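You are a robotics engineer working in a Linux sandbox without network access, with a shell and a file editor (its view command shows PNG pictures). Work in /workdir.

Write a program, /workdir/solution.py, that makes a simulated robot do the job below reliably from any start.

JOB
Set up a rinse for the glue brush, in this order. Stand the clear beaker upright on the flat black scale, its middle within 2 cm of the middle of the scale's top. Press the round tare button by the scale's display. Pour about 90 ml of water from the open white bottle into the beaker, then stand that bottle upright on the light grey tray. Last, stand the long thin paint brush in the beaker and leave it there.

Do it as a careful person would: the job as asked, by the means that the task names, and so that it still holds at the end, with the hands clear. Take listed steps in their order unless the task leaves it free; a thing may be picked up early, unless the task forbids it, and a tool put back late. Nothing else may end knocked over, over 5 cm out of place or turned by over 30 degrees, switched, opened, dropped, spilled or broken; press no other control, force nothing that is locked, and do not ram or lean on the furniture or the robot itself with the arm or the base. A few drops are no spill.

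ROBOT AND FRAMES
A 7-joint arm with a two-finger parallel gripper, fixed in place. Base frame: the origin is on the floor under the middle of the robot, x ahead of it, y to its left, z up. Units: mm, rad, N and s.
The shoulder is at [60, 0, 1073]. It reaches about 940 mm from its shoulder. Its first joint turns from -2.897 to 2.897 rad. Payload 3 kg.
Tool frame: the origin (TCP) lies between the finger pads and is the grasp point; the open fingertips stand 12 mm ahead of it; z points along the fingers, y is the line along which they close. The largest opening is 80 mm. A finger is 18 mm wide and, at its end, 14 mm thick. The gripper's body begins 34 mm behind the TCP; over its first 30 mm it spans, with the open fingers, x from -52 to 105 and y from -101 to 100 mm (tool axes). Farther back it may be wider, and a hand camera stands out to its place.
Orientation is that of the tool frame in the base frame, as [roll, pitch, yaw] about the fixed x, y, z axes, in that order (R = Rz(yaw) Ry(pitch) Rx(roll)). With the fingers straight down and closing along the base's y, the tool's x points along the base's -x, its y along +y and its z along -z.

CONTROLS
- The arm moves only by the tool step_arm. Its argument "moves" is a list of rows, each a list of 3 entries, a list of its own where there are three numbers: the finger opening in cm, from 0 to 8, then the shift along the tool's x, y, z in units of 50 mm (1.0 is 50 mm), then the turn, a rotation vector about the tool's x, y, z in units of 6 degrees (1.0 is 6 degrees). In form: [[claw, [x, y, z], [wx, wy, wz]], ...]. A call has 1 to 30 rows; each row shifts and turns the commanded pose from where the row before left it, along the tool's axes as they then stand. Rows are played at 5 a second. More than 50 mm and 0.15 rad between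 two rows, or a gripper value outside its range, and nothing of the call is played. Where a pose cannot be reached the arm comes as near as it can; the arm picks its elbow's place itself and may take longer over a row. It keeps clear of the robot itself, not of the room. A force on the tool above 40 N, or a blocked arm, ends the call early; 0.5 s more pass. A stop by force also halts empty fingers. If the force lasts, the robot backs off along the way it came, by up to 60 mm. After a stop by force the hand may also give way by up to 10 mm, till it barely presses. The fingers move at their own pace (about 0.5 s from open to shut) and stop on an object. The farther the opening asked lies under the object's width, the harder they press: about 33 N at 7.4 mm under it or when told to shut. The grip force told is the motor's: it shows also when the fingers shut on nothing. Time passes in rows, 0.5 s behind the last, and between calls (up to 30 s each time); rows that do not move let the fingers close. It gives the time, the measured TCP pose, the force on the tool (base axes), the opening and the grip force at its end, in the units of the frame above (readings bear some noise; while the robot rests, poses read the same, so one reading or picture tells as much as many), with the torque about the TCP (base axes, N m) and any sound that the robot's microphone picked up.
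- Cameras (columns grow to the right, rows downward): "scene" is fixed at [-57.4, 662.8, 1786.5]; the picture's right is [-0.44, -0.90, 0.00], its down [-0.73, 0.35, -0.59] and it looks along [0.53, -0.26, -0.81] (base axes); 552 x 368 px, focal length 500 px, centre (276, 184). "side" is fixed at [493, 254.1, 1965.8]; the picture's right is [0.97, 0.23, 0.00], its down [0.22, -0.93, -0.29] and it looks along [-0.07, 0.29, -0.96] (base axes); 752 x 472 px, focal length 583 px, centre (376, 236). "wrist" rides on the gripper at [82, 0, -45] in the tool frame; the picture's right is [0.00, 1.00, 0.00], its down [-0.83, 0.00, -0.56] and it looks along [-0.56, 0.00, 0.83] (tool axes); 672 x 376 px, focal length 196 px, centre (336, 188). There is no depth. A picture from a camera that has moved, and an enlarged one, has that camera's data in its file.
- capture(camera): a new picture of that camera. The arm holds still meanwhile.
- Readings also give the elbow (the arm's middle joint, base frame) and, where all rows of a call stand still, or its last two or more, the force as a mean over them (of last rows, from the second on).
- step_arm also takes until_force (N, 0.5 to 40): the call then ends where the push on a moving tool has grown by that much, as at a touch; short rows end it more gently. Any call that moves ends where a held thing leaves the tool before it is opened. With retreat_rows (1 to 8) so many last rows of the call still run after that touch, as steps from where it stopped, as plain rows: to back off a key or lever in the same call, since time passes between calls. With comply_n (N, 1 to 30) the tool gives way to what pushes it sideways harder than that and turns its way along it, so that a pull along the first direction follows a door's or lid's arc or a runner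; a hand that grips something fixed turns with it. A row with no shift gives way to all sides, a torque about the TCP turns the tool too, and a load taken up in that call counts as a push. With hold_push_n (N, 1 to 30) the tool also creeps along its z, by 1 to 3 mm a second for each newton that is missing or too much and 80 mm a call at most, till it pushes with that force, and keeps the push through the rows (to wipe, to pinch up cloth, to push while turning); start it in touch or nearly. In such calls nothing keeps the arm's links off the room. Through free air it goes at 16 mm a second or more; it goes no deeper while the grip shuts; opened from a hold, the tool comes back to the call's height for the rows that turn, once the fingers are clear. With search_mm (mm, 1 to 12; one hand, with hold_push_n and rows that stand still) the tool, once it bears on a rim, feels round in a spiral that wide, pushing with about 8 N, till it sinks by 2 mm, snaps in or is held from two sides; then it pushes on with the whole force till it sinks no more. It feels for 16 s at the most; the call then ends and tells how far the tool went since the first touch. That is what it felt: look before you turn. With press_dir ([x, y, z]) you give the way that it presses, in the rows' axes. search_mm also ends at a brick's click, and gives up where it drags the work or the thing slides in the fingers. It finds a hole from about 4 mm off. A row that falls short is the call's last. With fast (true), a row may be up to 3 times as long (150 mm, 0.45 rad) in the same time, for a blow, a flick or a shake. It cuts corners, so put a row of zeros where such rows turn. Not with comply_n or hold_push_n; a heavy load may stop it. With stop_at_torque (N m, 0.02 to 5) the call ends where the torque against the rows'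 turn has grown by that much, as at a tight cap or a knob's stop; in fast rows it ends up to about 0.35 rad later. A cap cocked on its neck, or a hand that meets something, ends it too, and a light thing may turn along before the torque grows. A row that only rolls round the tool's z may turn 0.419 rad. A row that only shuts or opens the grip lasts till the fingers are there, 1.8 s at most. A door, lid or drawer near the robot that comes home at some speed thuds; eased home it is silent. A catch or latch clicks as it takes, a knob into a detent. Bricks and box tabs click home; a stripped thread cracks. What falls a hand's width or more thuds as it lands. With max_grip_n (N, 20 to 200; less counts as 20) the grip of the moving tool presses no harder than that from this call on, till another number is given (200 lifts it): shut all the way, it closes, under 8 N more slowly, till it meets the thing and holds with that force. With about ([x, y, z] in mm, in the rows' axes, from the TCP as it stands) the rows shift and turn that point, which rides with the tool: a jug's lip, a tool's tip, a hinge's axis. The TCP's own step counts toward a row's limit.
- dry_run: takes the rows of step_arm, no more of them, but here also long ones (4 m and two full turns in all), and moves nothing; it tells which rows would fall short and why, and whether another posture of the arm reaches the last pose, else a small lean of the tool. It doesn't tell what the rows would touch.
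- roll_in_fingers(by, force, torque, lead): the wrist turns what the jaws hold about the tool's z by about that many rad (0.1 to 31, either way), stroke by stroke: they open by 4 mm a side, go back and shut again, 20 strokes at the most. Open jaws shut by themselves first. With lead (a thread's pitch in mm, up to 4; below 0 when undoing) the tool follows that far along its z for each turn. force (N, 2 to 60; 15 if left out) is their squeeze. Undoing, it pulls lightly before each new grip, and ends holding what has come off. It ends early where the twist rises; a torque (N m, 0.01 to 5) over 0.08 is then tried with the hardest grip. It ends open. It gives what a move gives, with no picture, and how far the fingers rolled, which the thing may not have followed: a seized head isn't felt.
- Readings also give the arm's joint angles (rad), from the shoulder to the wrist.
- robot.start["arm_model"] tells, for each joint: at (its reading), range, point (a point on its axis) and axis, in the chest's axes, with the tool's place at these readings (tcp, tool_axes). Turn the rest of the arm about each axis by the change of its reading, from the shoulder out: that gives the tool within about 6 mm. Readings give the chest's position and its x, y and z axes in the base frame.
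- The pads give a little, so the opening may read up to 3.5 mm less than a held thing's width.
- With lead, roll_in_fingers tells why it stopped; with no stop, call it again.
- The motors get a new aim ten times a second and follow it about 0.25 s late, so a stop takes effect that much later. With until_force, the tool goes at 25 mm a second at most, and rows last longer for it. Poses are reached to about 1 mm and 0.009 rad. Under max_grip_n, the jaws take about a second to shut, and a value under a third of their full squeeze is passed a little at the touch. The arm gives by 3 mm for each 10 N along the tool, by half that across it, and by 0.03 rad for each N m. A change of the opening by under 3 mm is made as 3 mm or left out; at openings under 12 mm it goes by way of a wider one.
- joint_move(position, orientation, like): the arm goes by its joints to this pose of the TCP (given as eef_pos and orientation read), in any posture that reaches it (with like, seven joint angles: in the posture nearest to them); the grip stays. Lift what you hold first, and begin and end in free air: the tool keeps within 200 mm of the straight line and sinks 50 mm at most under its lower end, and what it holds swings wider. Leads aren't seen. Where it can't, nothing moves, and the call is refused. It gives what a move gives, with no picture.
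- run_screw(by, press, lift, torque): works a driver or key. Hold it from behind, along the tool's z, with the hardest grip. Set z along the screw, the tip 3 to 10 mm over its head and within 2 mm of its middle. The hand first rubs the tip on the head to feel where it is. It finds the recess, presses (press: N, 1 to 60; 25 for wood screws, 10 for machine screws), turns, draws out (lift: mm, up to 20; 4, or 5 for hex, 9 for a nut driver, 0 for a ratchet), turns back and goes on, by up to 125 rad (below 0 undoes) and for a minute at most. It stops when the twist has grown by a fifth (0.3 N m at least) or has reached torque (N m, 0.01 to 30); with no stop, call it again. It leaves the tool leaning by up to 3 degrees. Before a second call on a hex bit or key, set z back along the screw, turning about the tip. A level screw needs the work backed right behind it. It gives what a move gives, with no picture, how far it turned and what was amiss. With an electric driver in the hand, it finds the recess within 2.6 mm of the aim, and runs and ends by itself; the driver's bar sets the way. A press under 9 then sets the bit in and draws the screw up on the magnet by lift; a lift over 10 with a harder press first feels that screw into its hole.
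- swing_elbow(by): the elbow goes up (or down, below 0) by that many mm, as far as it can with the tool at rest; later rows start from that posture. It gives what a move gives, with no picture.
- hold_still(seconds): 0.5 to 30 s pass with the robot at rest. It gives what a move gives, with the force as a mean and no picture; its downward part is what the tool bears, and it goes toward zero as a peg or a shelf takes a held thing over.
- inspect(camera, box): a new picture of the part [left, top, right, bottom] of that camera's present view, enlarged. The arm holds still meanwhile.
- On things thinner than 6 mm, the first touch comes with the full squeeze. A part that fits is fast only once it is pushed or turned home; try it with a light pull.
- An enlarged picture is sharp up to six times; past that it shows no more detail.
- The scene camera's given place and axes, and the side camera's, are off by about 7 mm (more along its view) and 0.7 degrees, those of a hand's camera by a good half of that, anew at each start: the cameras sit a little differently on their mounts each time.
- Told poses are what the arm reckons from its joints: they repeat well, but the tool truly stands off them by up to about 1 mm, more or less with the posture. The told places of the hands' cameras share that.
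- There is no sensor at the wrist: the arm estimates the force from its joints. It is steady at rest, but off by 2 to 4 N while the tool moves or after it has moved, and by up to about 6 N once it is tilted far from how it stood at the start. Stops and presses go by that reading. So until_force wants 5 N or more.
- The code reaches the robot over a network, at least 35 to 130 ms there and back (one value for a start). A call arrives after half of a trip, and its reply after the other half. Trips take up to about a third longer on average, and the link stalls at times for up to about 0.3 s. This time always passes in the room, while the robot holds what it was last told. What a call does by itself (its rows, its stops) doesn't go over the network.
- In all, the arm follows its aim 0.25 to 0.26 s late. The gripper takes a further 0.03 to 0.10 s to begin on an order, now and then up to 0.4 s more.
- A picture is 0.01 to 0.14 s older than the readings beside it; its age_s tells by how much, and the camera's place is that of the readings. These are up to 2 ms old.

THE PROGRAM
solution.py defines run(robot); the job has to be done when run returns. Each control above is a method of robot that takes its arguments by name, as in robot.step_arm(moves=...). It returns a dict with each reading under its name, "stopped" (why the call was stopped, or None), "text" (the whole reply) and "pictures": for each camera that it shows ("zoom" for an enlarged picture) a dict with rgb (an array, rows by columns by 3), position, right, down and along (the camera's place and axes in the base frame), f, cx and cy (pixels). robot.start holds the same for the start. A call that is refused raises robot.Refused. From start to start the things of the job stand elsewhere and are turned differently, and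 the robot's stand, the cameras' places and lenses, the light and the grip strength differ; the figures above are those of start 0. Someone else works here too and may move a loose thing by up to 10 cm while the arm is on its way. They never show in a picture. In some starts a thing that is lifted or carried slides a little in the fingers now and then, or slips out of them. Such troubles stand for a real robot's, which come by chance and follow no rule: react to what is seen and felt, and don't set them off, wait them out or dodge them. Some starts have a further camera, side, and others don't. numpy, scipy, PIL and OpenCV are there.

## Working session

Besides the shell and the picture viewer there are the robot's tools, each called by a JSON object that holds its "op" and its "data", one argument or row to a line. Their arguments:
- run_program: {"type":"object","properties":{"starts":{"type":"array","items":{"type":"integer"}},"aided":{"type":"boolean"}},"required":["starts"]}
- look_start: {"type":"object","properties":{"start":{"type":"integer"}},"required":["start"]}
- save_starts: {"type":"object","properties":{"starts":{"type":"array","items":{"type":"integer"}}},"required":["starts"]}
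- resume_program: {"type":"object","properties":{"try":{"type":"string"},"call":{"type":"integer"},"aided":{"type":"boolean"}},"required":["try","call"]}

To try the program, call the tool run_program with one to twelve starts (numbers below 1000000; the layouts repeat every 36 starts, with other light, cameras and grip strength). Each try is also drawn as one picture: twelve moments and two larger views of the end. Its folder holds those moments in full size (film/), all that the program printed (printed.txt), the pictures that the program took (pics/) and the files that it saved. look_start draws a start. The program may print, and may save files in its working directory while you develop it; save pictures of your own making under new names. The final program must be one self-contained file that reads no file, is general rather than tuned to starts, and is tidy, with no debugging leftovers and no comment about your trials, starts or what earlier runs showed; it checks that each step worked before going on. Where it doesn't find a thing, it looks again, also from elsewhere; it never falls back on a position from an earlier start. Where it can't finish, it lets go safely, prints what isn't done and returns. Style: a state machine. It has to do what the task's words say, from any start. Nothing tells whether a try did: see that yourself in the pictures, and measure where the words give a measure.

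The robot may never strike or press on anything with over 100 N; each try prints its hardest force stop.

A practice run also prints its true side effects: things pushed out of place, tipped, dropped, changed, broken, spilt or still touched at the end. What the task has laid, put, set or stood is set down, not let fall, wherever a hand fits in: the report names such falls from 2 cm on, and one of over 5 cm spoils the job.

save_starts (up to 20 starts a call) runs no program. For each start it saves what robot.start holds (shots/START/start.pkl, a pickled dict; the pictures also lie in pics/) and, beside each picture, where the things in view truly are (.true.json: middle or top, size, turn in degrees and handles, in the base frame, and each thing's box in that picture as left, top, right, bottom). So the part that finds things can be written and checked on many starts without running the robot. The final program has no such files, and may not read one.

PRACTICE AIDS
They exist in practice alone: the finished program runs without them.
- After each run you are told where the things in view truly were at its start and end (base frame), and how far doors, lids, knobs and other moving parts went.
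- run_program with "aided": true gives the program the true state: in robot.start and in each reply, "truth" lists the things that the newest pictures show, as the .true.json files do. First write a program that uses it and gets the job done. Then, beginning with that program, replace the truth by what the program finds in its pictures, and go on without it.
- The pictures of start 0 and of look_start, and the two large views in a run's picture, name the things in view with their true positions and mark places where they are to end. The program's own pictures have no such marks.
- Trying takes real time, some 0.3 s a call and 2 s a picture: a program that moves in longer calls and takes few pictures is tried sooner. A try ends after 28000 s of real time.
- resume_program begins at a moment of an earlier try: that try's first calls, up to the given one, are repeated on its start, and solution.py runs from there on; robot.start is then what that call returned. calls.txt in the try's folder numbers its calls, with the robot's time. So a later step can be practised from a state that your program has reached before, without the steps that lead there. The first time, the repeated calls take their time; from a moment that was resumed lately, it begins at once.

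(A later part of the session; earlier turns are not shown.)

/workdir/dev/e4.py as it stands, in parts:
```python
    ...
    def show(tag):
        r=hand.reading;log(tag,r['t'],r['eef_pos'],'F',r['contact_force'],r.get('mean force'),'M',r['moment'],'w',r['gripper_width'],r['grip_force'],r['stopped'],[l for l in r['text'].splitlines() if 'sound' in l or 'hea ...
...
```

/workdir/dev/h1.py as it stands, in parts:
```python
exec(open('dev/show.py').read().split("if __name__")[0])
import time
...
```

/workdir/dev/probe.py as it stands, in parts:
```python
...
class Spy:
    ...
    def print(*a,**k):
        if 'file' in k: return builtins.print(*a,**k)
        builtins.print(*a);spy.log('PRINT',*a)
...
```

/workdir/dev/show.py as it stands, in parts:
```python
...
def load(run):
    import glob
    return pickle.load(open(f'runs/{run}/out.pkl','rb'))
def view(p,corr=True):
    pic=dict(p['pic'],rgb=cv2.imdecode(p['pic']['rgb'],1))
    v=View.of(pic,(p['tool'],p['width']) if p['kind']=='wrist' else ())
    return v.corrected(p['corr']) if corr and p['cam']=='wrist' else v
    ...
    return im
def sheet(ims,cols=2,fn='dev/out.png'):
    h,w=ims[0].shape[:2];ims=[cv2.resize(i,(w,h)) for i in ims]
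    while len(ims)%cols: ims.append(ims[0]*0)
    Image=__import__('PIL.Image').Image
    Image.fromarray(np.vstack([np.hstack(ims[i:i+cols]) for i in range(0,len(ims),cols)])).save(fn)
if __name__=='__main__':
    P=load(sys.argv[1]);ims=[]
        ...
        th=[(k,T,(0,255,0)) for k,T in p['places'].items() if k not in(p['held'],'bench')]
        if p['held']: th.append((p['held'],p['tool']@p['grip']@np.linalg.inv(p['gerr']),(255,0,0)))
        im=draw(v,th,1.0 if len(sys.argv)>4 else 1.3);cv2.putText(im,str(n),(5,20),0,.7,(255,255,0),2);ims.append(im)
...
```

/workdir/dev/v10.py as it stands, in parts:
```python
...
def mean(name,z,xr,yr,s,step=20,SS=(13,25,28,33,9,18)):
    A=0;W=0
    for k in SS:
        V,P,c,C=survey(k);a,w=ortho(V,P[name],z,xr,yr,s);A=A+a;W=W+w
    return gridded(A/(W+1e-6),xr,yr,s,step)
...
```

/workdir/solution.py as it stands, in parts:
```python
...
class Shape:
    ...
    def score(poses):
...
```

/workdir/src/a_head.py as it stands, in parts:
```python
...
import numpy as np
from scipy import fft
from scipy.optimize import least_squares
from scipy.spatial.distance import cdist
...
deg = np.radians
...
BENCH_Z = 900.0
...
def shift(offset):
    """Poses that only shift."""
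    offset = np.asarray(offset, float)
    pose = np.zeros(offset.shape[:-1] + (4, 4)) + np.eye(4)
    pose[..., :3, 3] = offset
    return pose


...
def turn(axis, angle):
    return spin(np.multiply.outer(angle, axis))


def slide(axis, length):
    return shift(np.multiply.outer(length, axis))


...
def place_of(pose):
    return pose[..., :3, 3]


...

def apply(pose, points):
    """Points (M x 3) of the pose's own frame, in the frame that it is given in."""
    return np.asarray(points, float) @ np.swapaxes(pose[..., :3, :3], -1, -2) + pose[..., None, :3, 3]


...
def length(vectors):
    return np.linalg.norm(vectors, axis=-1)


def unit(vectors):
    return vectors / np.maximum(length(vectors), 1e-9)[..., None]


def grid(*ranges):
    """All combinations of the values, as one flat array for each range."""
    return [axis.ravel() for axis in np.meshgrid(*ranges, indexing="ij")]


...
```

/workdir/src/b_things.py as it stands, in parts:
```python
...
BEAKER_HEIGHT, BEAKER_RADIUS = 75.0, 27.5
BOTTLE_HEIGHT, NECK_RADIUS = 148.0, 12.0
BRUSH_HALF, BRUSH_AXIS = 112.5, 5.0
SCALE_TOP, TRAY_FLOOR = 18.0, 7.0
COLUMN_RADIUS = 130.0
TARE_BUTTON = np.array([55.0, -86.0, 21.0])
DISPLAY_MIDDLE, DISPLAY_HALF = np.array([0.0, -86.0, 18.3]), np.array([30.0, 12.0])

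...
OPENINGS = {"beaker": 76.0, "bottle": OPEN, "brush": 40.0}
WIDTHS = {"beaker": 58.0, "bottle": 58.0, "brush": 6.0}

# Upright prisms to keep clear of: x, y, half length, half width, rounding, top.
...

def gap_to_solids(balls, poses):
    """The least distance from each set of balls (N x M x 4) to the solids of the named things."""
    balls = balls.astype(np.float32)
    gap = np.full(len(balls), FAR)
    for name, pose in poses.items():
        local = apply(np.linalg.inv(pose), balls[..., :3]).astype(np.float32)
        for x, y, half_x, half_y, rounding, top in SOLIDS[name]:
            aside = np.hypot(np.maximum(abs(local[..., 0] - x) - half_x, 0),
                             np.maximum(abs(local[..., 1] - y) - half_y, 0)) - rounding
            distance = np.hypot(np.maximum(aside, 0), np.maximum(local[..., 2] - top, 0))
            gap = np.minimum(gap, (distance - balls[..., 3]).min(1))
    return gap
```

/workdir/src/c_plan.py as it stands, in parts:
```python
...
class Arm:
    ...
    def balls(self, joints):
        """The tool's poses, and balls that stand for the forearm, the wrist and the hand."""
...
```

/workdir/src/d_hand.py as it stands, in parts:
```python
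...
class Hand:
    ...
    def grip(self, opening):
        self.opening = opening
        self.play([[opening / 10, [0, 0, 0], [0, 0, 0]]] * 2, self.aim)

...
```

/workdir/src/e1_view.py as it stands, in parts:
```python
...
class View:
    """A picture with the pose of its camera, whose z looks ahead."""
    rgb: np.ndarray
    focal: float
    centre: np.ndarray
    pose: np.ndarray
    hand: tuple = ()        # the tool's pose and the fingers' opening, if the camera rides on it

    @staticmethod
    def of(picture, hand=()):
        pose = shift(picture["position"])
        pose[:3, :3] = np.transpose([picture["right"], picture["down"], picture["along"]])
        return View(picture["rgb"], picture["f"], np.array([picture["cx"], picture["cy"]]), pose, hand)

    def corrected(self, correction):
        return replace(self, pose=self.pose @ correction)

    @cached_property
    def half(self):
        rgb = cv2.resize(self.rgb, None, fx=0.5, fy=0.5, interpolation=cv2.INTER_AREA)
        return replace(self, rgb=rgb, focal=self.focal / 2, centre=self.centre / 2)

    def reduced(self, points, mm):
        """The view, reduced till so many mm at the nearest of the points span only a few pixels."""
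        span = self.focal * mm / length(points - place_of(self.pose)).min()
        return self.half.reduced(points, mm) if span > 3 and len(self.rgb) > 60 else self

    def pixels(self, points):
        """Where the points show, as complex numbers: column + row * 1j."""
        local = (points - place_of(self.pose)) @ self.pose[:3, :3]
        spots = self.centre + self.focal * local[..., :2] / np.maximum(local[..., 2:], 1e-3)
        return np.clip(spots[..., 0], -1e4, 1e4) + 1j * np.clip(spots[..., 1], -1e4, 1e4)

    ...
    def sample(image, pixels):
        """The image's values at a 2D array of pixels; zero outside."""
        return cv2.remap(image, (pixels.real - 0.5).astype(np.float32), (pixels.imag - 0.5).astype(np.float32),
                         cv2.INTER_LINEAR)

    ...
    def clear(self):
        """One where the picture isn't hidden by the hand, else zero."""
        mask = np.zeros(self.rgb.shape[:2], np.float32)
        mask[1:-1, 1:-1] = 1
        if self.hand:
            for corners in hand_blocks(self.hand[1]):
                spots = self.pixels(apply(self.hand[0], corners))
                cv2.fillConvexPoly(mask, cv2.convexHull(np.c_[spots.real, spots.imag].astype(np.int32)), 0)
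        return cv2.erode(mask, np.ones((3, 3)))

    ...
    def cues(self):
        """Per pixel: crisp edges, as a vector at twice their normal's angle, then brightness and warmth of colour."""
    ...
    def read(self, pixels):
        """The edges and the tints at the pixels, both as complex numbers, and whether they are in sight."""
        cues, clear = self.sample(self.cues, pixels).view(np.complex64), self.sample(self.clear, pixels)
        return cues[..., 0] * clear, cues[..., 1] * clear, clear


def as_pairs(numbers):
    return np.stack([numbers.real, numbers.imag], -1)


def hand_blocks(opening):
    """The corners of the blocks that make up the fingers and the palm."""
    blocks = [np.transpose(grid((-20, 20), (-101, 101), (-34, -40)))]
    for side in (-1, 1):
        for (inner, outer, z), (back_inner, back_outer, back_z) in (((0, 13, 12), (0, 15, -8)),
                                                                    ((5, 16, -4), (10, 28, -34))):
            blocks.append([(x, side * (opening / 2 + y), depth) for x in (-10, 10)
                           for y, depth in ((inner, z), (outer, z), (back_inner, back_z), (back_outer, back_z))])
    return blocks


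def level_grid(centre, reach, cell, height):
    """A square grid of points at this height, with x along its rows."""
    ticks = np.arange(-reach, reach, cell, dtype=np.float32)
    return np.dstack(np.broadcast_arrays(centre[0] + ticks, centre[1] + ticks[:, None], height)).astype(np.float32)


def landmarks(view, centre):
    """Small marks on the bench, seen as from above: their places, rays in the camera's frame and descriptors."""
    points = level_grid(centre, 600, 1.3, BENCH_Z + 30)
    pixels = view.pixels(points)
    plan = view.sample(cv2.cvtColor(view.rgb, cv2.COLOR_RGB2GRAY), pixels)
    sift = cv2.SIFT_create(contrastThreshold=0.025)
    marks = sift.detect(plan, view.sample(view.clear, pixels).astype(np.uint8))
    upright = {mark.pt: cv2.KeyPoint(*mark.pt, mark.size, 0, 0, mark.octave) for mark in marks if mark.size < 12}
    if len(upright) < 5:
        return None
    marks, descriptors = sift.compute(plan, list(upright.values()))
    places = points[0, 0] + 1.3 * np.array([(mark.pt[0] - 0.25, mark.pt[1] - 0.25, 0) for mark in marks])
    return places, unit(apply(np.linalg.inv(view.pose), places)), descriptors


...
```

```bash
cd /workdir; cat > dev/b6.py <<'E'
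exec(open('dev/show.py').read().split("if __name__")[0])
rows=[]
for r in ('015_start4','015_start10'):
    P=load(r);B=[p for p in P if 'brush' in p['places']][0];corr=B['corr'];Bn=B['places']['bench']
    vs=[view(p,False).corrected(corr) for p in P if p['state']=='survey']
    x,y=np.meshgrid(np.arange(-600,800,2.),np.arange(300,-450,-2.));pts=apply(Bn,np.dstack([x,y,0*x]))
    acc=[];
    for v in vs:
        px=v.pixels(pts);a=v.sample(v.rgb,px).astype(float);a[v.sample(v.clear,px)<1]=np.nan;acc.append(a)
    im=np.nan_to_num(np.nanmedian(acc,0)).astype(np.uint8).copy()
    for X_ in range(-600,800,100): cv2.line(im,((X_+600)//2,0),((X_+600)//2,8),(255,255,0));cv2.putText(im,str(X_),((X_+600)//2-10,20),0,.35,(255,255,0))
    for Y_ in range(-400,301,100): cv2.line(im,(0,(300-Y_)//2),(8,(300-Y_)//2),(255,255,0));cv2.putText(im,str(Y_),(10,(300-Y_)//2+4),0,.35,(255,255,0))
    rows.append(im)
top=np.hstack(rows);strips=[]
for r,n in (('015_start4',147),('015_start10',157),('015_start11',175)):
    P=load(r);p=min(P,key=lambda q:abs(q['n']-n));v=view(p);B=p['places']['brush']
    x,y=np.meshgrid(np.arange(-125,125,250/1400),np.arange(10,-10,-250/1400))
    im=v.sample(v.rgb,v.pixels(apply(B,np.dstack([x,y,5+0*x]))))
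    for X_ in range(-120,121,20): cv2.putText(im,str(X_),(int((X_+125)*5.6)-8,12),0,.35,(255,255,0));cv2.line(im,(int((X_+125)*5.6),15),(int((X_+125)*5.6),25),(255,255,0))
    strips.append(im)
__import__('PIL.Image').Image.fromarray(np.vstack([top]+strips)).save('dev/out.png')
E
python dev/b6.py 2>/dev/null
```

```text
(no output)
```

View /workdir/dev/out.png

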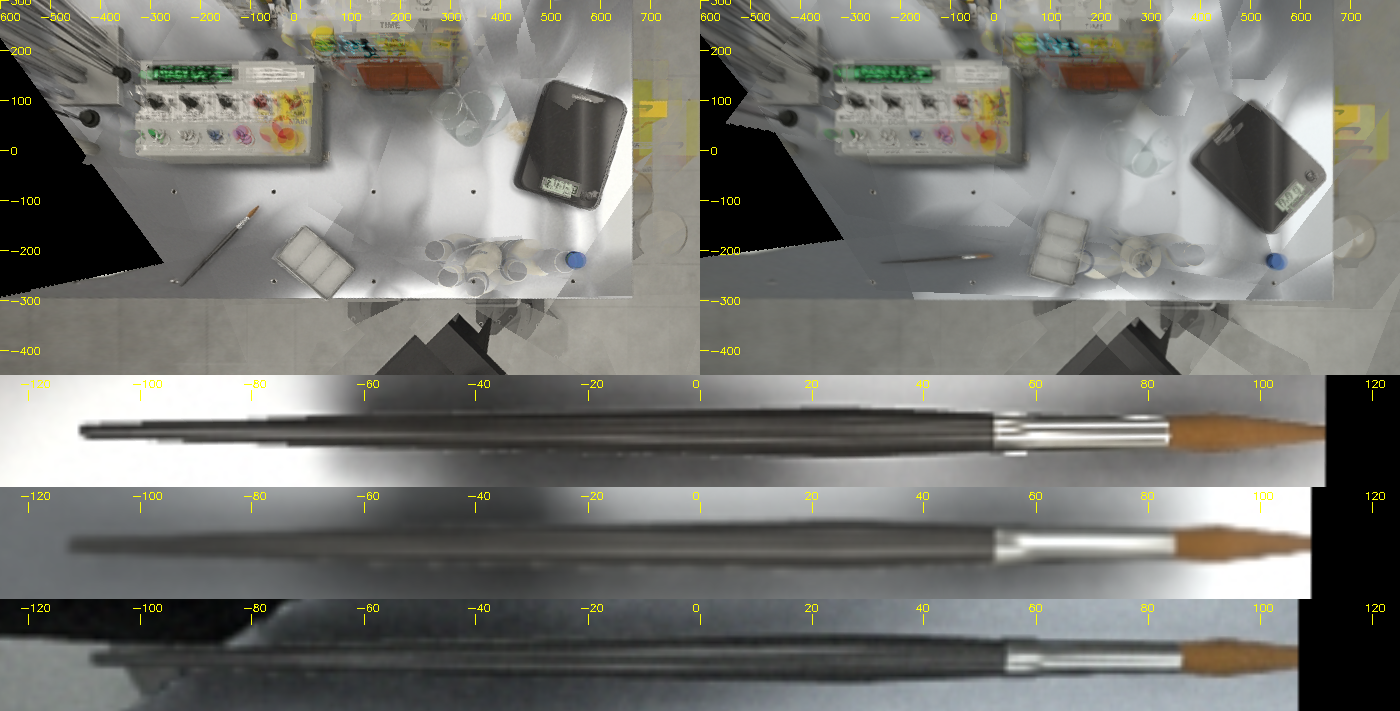

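```bash
cd /workdir; cp -r src dev/src_v1; python - <<'E'
import re
# ---------------- geometry
s=open('src/a_head.py').read()
s=s.replace('''def apply(pose, points):''','''def tilt_of(pose):
    return np.arccos(np.clip(pose[..., 2, 2], -1, 1))


def apply(pose, points):''')
s=s.replace("from scipy import fft\n","from numpy.linalg import inv\nfrom scipy import fft\n")
open('src/a_head.py','w').write(s)

# ---------------- things
s=open('src/b_things.py').read()
s=s.replace("COLUMN_RADIUS = 130.0\n","COLUMN_RADIUS = 130.0\nBENCH_FRONT, BENCH_END = -297.0, 664.0    # its edges, along its own y and x\n")
s=s.replace('''WIDTHS = {"beaker": 58.0, "bottle": 58.0, "brush": 6.0}
''','''WIDTHS = {"beaker": 58.0, "bottle": 58.0, "brush": 6.5}

# The beaker on its side, seen from the spot under its middle.
ON_ITS_SIDE = shift([-BEAKER_HEIGHT / 2, 0, BEAKER_RADIUS]) @ turn(Y, deg(88))
''')
s=s.replace('''def gap_to_solids(''','''def lowest(balls):
    return (balls[..., 2] - balls[..., 3]).min(-1)


def gap_to_solids(''')
open('src/b_things.py','w').write(s)

# ---------------- views
s=open('src/e1_view.py').read()
s=s.replace('''    hand: tuple = ()        # the tool's pose and the fingers' opening, if the camera rides on it

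    @staticmethod
    def of(picture, hand=()):''','''    screens: tuple = ()     # convex bodies that hide a part of it, as sets of points

    @staticmethod
    def of(picture, screens=()):''')
s=s.replace('''np.array([picture["cx"], picture["cy"]]), pose, hand)''','''np.array([picture["cx"], picture["cy"]]), pose, screens)''')
s=s.replace('''    @cached_property
    def half(self):''','''    def behind(self, points):
        return replace(self, screens=(*self.screens, points))

    @cached_property
    def half(self):''')
s=s.replace('''        """One where the picture isn't hidden by the hand, else zero."""''','''        """One where the picture isn't hidden by a screen, else zero."""''')
s=s.replace('''        if self.hand:
            for corners in hand_blocks(self.hand[1]):
                spots = self.pixels(apply(self.hand[0], corners))
                cv2.fillConvexPoly(mask, cv2.convexHull(np.c_[spots.real, spots.imag].astype(np.int32)), 0)
''','''        for points in self.screens:
            cv2.fillConvexPoly(mask, cv2.convexHull(as_pairs(self.pixels(points)).astype(np.int32)), 0)
''')
s=s.replace('''        return cues[..., 0] * clear, cues[..., 1] * clear, clear
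''','''        return cues[..., 0] * clear, cues[..., 1] * clear, clear

    def match(self, poses, edges):
        """How well edges show at the points (with their tangents) in each pose, and whether they are in sight."""
        pixels = self.pixels(apply(poses, edges[..., :3]))
        along = self.pixels(apply(poses, edges[..., :3] + edges[..., 3:])) - pixels
        found, _, clear = self.read(pixels)
        return np.tanh(-(found * np.exp(-2j * np.angle(along))).real), clear
''')
s=s.replace('''def hand_blocks(opening):
    """The corners of the blocks that make up the fingers and the palm."""''','''def hand_screens(tool, opening):
    """The corners of the blocks that make up the fingers and the palm."""''')
s=s.replace("    return blocks\n","    return tuple(apply(tool, corners) for corners in blocks)\n")
open('src/e1_view.py','w').write(s)
E
cat > src/e2_match.py <<'E'

# ------------------------------------------------------------ finding things

def loop(x, y, half_x, half_y, rounding, z, spacing):
    """Points round a level rectangle with rounded corners, and the tangents there."""
    angles = np.linspace(0, 2 * np.pi, 240, endpoint=False) + 1e-3
    corners = np.c_[x + half_x * np.sign(np.cos(angles)), y + half_y * np.sign(np.sin(angles))]
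    path = (corners + max(rounding, 1e-3) * np.c_[np.cos(angles), np.sin(angles)]) @ [1, 1j]
    path = np.append(path, path[0])
    along = np.append(0, np.cumsum(abs(np.diff(path))))
    marks = np.arange(spacing / 2, along[-1], spacing)
    points, ahead = np.interp(marks, along, path), np.interp(marks + 0.01, along, path)
    return np.c_[as_pairs(points), np.full(len(marks), z), unit(as_pairs(ahead - points)), 0 * marks]


def ring(radius, z, spacing):
    return loop(0, 0, 0, 0, radius, z, spacing)


def line(start, end, count):
    """Points on a straight edge, and the tangents there."""
    return np.c_[np.linspace(start, end, count), np.tile(unit(np.subtract(end, start)), (count, 1))]


def skin(profile, spacing):
    """Points on a turned body with this (height, radius) profile, and the normals there."""
    heights, radii = np.transpose(profile)
    z, angles = grid(np.arange(heights[0] + spacing / 2, heights[-1], spacing), deg(np.arange(0, 360, 7.5)))
    slope = np.interp(z + 0.5, heights, radii) - np.interp(z - 0.5, heights, radii)
    outward = np.c_[np.cos(angles), np.sin(angles)]
    return np.c_[outward * np.interp(z, heights, radii)[:, None], z, unit(np.c_[outward, -slope])]


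def posed(pose, points):
    """Points with a direction at each, of the pose's own frame."""
    return np.c_[apply(pose, points[:, :3]), points[:, 3:] @ pose[:3, :3].T]


@dataclass
class Shape:
    """What a thing looks like."""
    needed: float               # the score that a match must reach
    yaws: np.ndarray            # the turns that it can be told apart in
    edges: list                 # in pieces that lie at about one height each
    skin: np.ndarray = None     # a turned body, whose outline depends on the view
    sides: tuple = ()           # that outline from straight above, if it is lying
    stripes: tuple = ()         # points, and the tint (brightness + warmth * 1j) by which they stand out along y

    @cached_property
    def points(self):
        return np.vstack([*self.edges, *self.sides])[:, :3]

    def outline(self, eye):
        """Points and tangents of the edges that show from this place in the thing's frame."""
        if self.skin is None:
            return np.vstack(self.edges)
        sight = unit(self.skin[:, :3] - eye)
        grazing = abs((sight * self.skin[:, 3:]).sum(1)) < 0.066
        return np.vstack([*self.edges, np.c_[self.skin[:, :3], np.cross(self.skin[:, 3:], sight)][grazing]])


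def turns(stop, step):
    return deg(np.arange(0, stop, step))


BEAKER_RINGS = [ring(28.7, BEAKER_HEIGHT, 2.5), ring(26, 2, 4)]
BEAKER_SKIN = skin([(3, 26), (73, 28.5)], 3)
BRUSH_SKIN = skin([(-112, 1.3), (-70, 2.6), (0, 3.4), (25, 4.2), (52, 3.3), (84, 2.7), (92, 3.2), (112, 0.5)], 5)
STRIPE_SIDES = np.array([[0, -8, 0], [0, 8, 0]])

SHAPES = {
    "bench": Shape(0.27, turns(360, 2), [loop(-107.5, 55.5, 152.5, 83.5, 0, 45, 14), ring(25, 45, 8),
                                         loop(-164, 114.5, 75, 17.5, 0, 45, 8), loop(10.5, 58.5, 27.5, 27.5, 0, 45, 8),
                                         loop(212, 206, 95, 85, 0, 110, 10), loop(166.5, 171.5, 27.5, 27.5, 0, 110, 10)]),
    "scale": Shape(0.3, turns(360, 3), [loop(0, 0, 66.5, 91.5, 18, 16, 8), loop(0, -86.5, 30, 12, 0, 18, 3),
                                        loop(55, -86, 0, 0, 9, 21, 5)]),
    "tray": Shape(0.2, turns(180, 4), [loop(0, 0, 64.5, 39.5, 3, 9.5, 4), loop(0, 0, 22.5, 38, 0, 4, 7)]),
    "bottle": Shape(0.2, turns(1, 1), [ring(11.4, BOTTLE_HEIGHT, 2), ring(15.2, 130, 5)],
                    skin([(0, 29), (96, 29), (106, 26.5), (129, 13)], 4)),
    "brush": Shape(0.15, turns(360, 2), [line([x, -1.5, 7], [x, 1.5, 7], 5) for x in (53, 84.5)],
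                   posed(slide(Z, BRUSH_AXIS) @ turn(Y, np.pi / 2), BRUSH_SKIN),
                   [line([-80, y, BRUSH_AXIS], [50, y, BRUSH_AXIS], 23) for y in (-3.4, 3.4)],
                   [(np.linspace([-100, 0, 5], [50, 0, 5], 31), -1), (np.linspace([86, 0, 5], [107, 0, 5], 12), 1j)]),
    "beaker": Shape(0.2, turns(1, 1), BEAKER_RINGS, BEAKER_SKIN),
    "fallen beaker": Shape(0.2, turns(360, 6),
                           [arc for edge in BEAKER_RINGS
                            for arc in np.array_split(np.roll(posed(ON_ITS_SIDE, edge), len(edge) // 8, 0), 4)],
                           posed(ON_ITS_SIDE, BEAKER_SKIN),
                           [line([-34, 27 * side, 28], [35, 29.5 * side, 30], 24) for side in (-1, 1)]),
}


def weight_of(counts, views):
    """What sums over so many sightings are divided by: a little more, so that a glimpse counts for less."""
    return np.maximum(counts, 0.6) + 0.15 * len(views)


def outline_in(view, shape, pose):
    return shape.outline(place_of(inv(pose) @ view.pose))


def scores_of(shape, poses, views):
    """How well the shape matches the views in each of the poses, which are close to each other."""
    sums, counts = np.zeros((2, 1 + len(shape.stripes), len(poses)))
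    for view in views:
        match, clear = view.match(poses, outline_in(view, shape, poses[len(poses) // 2]))
        sums[0] += match.mean(1)
        counts[0] += clear.mean(1)
        for part, (points, tint) in enumerate(shape.stripes, 1):
            (_, middle, clear), *sides = [view.read(view.pixels(apply(poses, points + side)))
                                          for side in (0, *STRIPE_SIDES)]
            contrast = np.min([((middle - side[1]) * np.conj(tint)).real for side in sides], 0)
            sums[part] += (0.4 * np.tanh(3 * contrast) * clear).mean(1)
            counts[part] += clear.mean(1)
    return (sums / weight_of(counts, views)).mean(0)


def in_sight(shape, pose, views):
    """Whether one of the views shows most of the shape in this pose."""
    return any(view.match(pose[None], outline_in(view, shape, pose))[1].mean() > 0.7 for view in views)


def fit(shape, pose, views):
    """Climbs, on the level, to the pose that matches best; also tells its score."""
    ticks = np.arange(-2, 3)
    x, y, twist = grid(ticks, ticks, ticks if len(shape.yaws) > 1 else [0])
    views = [view.reduced(apply(pose, shape.points), 2) for view in views]
    for step in (2, 1, 0.5, 0.25):
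        poses = shift(step * np.c_[x, y, 0 * x]) @ pose @ turn(Z, step * twist / 100)
        scores = scores_of(shape, poses, views) - 1e-6 * length(np.c_[x, y, twist])
        pose = poses[scores.argmax()]
    return pose, scores.max()


def differ(shape, pose, other, mm):
    """Whether the two poses put some part of the shape further apart than that."""
    return length(apply(pose, shape.points) - apply(other, shape.points)).max() > mm


def from_above(views, points):
    """The spectra of the views' mean edges and tints on a level grid, with the edges' angles as seen from above."""
    edge_sum, tint_sum, count = 0, 0, 0
    for view in views:
        pixels = view.pixels(points)
        edges, tints, clear = view.read(pixels)
        by_y, by_x = np.gradient(pixels)
        normal = np.exp(-0.5j * np.angle(edges))
        turned = np.exp(2j * np.arctan2((normal * by_y).real, (normal * by_x).real))
        edge_sum, tint_sum, count = edge_sum + np.tanh(abs(edges)) * turned, tint_sum + tints, count + clear
    count = weight_of(count, views)
    return [fft.fft2((total / count).astype(np.complex64)) for total in (edge_sum, tint_sum)]


def stencil(shape):
    """The shape from above, in layers: for each height and cue (0 edges, 1 tints), points and their weights."""
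    layers = defaultdict(list)
    for edge in (*shape.edges, *shape.sides):
        layers[round(edge[:, 2].mean()), 0].append((edge[:, :3], -(edge[:, 3] + 1j * edge[:, 4]) ** 2))
    for points, tint in shape.stripes:
        for side, share in zip((0, *STRIPE_SIDES), (40, -20, -20)):
            layers[round(points[0, 2]), 1].append((points + side, share * tint / len(points)))
    return layers


def candidates(shape, views, centre, reach):
    """The likely poses of the shape within reach of the centre and at its height, the likeliest first."""
    radius, layers = length(shape.points[:, :2]).max(), stencil(shape)
    cell = 3.0 if radius > 100 else 2.0
    size = fft.next_fast_len(int(2 * (reach + radius + 25) / cell))
    views = [view.reduced(centre[None], cell) for view in views]
    maps = {z: from_above(views, level_grid(centre, size, cell, centre[2] + z)) for z in {z for z, _ in layers}}
    best, best_yaw = np.full((size, size), -np.inf), np.zeros((size, size))
    for yaw in shape.yaws:
        spectrum = 0
        for (z, cue), marks in layers.items():
            stamp = np.zeros((size, size), np.complex64)
            for points, weights in marks:
                columns, rows = np.round(apply(turn(Z, yaw), points)[:, :2] / cell).astype(int).T
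                np.add.at(stamp, (rows, columns), weights * np.exp(2j * yaw * (cue == 0)))
            spectrum = spectrum + maps[z][cue] * fft.fft2(stamp).conj()
        scores = fft.ifft2(spectrum).real
        best_yaw[scores > best] = yaw
        best = np.maximum(best, scores)
    places = level_grid(centre, size, cell, centre[2])
    peaks = (best == cv2.dilate(best, np.ones((9, 9)))) & (abs(places - centre).max(2) <= reach)
    return (shift(places[peaks]) @ turn(Z, best_yaw[peaks]))[np.argsort(-best[peaks])[:500]]


def search(shape, views, centre, reach, allowed):
    """The shape's best allowed pose near the centre, and its score."""
    poses = candidates(shape, views, centre, reach)
    fits = [fit(shape, pose, views) for pose in poses[allowed(poses)][:10]]
    if fits and shape.sides:
        fits.append(fit(shape, max(fits, key=score_of)[0] @ turn(Z, np.pi), views))
    return max(fits, key=score_of, default=(None, 0.0))


def score_of(match):
    return match[1]


class Hold:
    """A thing in the fingers. Its edges, as they showed when it was gripped, tell how it has slid since."""

    def __init__(self, name, place, tool, width, view):
        self.name, self.taken_from, self.width = name, place, width
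        self.grip = inv(tool) @ place       # the thing's pose in the tool's frame
        shape, eye = SHAPES[name], place_of(inv(place) @ view.pose)
        edges = np.vstack(shape.edges) if name == "brush" else shape.outline(eye)
        across = np.c_[unit(np.cross(edges[:, 3:], edges[:, :3] - eye)), 0 * edges[:, 3:]]
        band = edges + np.multiply.outer(np.arange(-4, 4.1, 0.25), across)
        match, _ = self.reduced(view, tool).match(place, band)
        best = match.max(0)
        self.edges = band[match.argmax(0), np.arange(len(best))][best > 0.4 * best.max()]

    def reduced(self, view, tool):
        return view.reduced(apply(tool @ self.grip, SHAPES[self.name].points), 1.5)

    def follow(self, view, tool):
        """Takes a clear slide or turn between the fingers into the grip."""
        x, z, twist = grid(np.arange(-8, 9), np.arange(-8, 9), np.arange(-18, 19, 1.5))
        grips = shift(np.c_[x, 0 * x, z]) @ turn(Y, deg(twist)) @ self.grip
        match, _ = self.reduced(view, tool).match(tool @ grips, self.edges)
        scores = match.mean(1) - 0.012 * np.hypot(x, z) - 0.006 * abs(twist)
        best = scores.argmax()
        if scores[best] > max(scores[len(scores) // 2] + 0.08, 0.12):
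            if differ(SHAPES[self.name], grips[best], self.grip, 3):
                self.grip = grips[best]
E
python - <<'E'
s=open('/workdir/src/e1_view.py').read()
s=s.replace('''def level_grid(centre, reach, cell, height):
    """A square grid of points at this height, with x along its rows."""
    ticks = np.arange(-reach, reach, cell, dtype=np.float32)
''','''def level_grid(centre, size, cell, height):
    """A square grid of points at this height, with x along its rows."""
    ticks = cell * (np.arange(size) - size // 2)
''')
s=s.replace("level_grid(centre, 600, 1.3, BENCH_Z + 30)","level_grid(centre, 920, 1.3, BENCH_Z + 30)")
open('/workdir/src/e1_view.py','w').write(s)
s=open('/workdir/dev/show.py').read()
s=s.replace("v=View.of(pic,(p['tool'],p['width']) if p['kind']=='wrist' else ())","v=View.of(pic,hand_screens(p['tool'],p['width']) if p['kind']=='wrist' else ())")
s=s.replace("@np.linalg.inv(p['gerr'])","")
open('/workdir/dev/show.py','w').write(s)
E
cat > dev/h2.py <<'E'
exec(open('dev/show.py').read().split("if __name__")[0])
for r in sys.argv[1:]:
    P=load(r);held=None;o=[]
    for p in P+[dict(kind='wrist',held=None)]:
        if p['kind']!='wrist': continue
        if held and p['held']!=held:
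            if o:
                o=np.array(o);print(r,held,len(o),'pts',len(H.edges),'score min/med %.2f %.2f'%(o[:,0].min(),np.median(o[:,0])),'max err %.1f tilt %.1f'%(o[:,1].max(),o[:,2].max()),'| still %.1f %.1f'%(o[:,3].max(),o[:,4].max()),'moves',*mv[:9])
            held=None
        if not p['held']: continue
        v=view(p);T=p['tool'];name=p['held'];t=p['T'][name];c={'beaker':37.5,'bottle':74,'brush':5}[name]
        def err(g):
            W=T@g;tl=np.degrees(np.arccos(np.clip(W[2,0 if name=='brush' else 2],-1,1)));tl=abs(tl-90) if name=='brush' else tl
            return apply(inv(T),[t['centre']])[0]-apply(g,[[0,0,c]])[0],abs(tl-t['tilt'])
        if held!=name:
            held=name;H=Hold(name,T@p['grip'],T,0,v);g0=p['grip'];e0=err(g0)[0];o=[];mv=[];continue
        g=H.grip;H.follow(v,T);e,tl=err(H.grip);es,ts=err(g0)
        s=H.reduced(v,T).match((T@H.grip)[None],H.edges)[0].mean()
        o.append((s,length(e-e0),tl,length(es-e0),ts))
        if g is not H.grip: M=H.grip@inv(g);mv.append(f"{p['n']}:({M[0,3]:.0f},{M[2,3]:.0f},{np.degrees(np.arcsin(M[0,2])):.0f})")
E
time python dev/h2.py 012_start4 014_start1 014_start2 014_start3 014_start6 015_start1 015_start2 015_start4 015_start7 015_start10 015_start11
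```

```text
012_start4 beaker 3 pts 81 score min/med 0.36 0.39 max err 0.9 tilt 0.2 | still 0.9 0.2 moves
014_start1 beaker 3 pts 321 score min/med 0.51 0.52 max err 0.9 tilt 0.3 | still 0.9 0.3 moves
014_start1 bottle 32 pts 82 score min/med 0.17 0.27 max err 2.3 tilt 2.5 | still 2.3 2.5 moves
014_start2 beaker 3 pts 83 score min/med 0.26 0.31 max err 1.1 tilt 0.1 | still 1.1 0.1 moves
014_start2 bottle 34 pts 81 score min/med 0.13 0.22 max err 1.7 tilt 0.5 | still 1.7 0.5 moves
014_start3 beaker 3 pts 95 score min/med 0.25 0.36 max err 1.1 tilt 0.4 | still 1.1 0.4 moves
014_start3 bottle 33 pts 82 score min/med 0.20 0.29 max err 5.0 tilt 2.1 | still 1.7 0.6 moves 66:(4,0,1) 70:(-4,0,0)
014_start6 beaker 3 pts 245 score min/med 0.43 0.48 max err 1.6 tilt 0.3 | still 1.6 0.3 moves
014_start6 bottle 35 pts 73 score min/med 0.05 0.16 max err 3.6 tilt 1.0 | still 3.6 1.0 moves
015_start1 beaker 3 pts 315 score min/med 0.55 0.57 max err 1.0 tilt 0.2 | still 1.0 0.2 moves
015_start1 bottle 1 pts 78 score min/med 0.54 0.54 max err 1.0 tilt 0.0 | still 1.0 0.0 moves
015_start1 bottle 21 pts 80 score min/med 0.15 0.22 max err 5.5 tilt 4.8 | still 5.5 4.8 moves
015_start1 brush 22 pts 10 score min/med 0.72 0.83 max err 1.3 tilt 0.2 | still 1.3 0.2 moves
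015_start2 beaker 3 pts 91 score min/med 0.28 0.29 max err 1.1 tilt 0.1 | still 1.1 0.1 moves
015_start2 bottle 18 pts 64 score min/med 0.29 0.41 max err 0.9 tilt 0.7 | still 0.9 0.7 moves
015_start4 beaker 3 pts 97 score min/med 0.38 0.41 max err 1.2 tilt 0.3 | still 1.2 0.3 moves
015_start4 bottle 18 pts 75 score min/med 0.23 0.33 max err 3.8 tilt 1.0 | still 1.4 1.0 moves 64:(3,1,0)
015_start4 brush 22 pts 9 score min/med 0.20 0.87 max err 3.8 tilt 2.5 | still 2.6 2.9 moves 153:(-2,2,2) 160:(2,-1,-2) 169:(1,-2,-1) 189:(2,-2,-2) 194:(-2,1,2)
015_start7 beaker 3 pts 59 score min/med 0.32 0.34 max err 0.9 tilt 0.1 | still 0.9 0.1 moves
015_start7 bottle 22 pts 83 score min/med 0.19 0.30 max err 1.3 tilt 2.0 | still 1.3 2.0 moves
015_start10 beaker 3 pts 81 score min/med 0.31 0.32 max err 0.6 tilt 0.1 | still 0.6 0.1 moves
015_start10 bottle 21 pts 73 score min/med 0.18 0.33 max err 4.5 tilt 2.5 | still 1.0 1.0 moves 64:(4,0,1) 68:(-4,-1,0) 124:(3,1,0)
015_start10 brush 22 pts 10 score min/med 0.61 0.71 max err 6.0 tilt 5.7 | still 2.1 0.5 moves 166:(-1,2,2) 179:(2,1,-2) 184:(-1,-4,-0) 188:(1,4,-0) 193:(-7,-4,6) 195:(6,3,-6)
015_start11 beaker 3 pts 101 score min/med 0.52 0.54 max err 0.9 tilt 0.3 | still 0.9 0.3 moves
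015_start11 bottle 20 pts 75 score min/med 0.34 0.45 max err 1.2 tilt 0.5 | still 1.2 0.5 moves
015_start11 brush 4 pts 5 score min/med 0.07 0.54 max err 0.8 tilt 1.0 | still 0.8 1.0 moves
real	1m32.124s
user	1m29.377s
sys	0m5.103s
```

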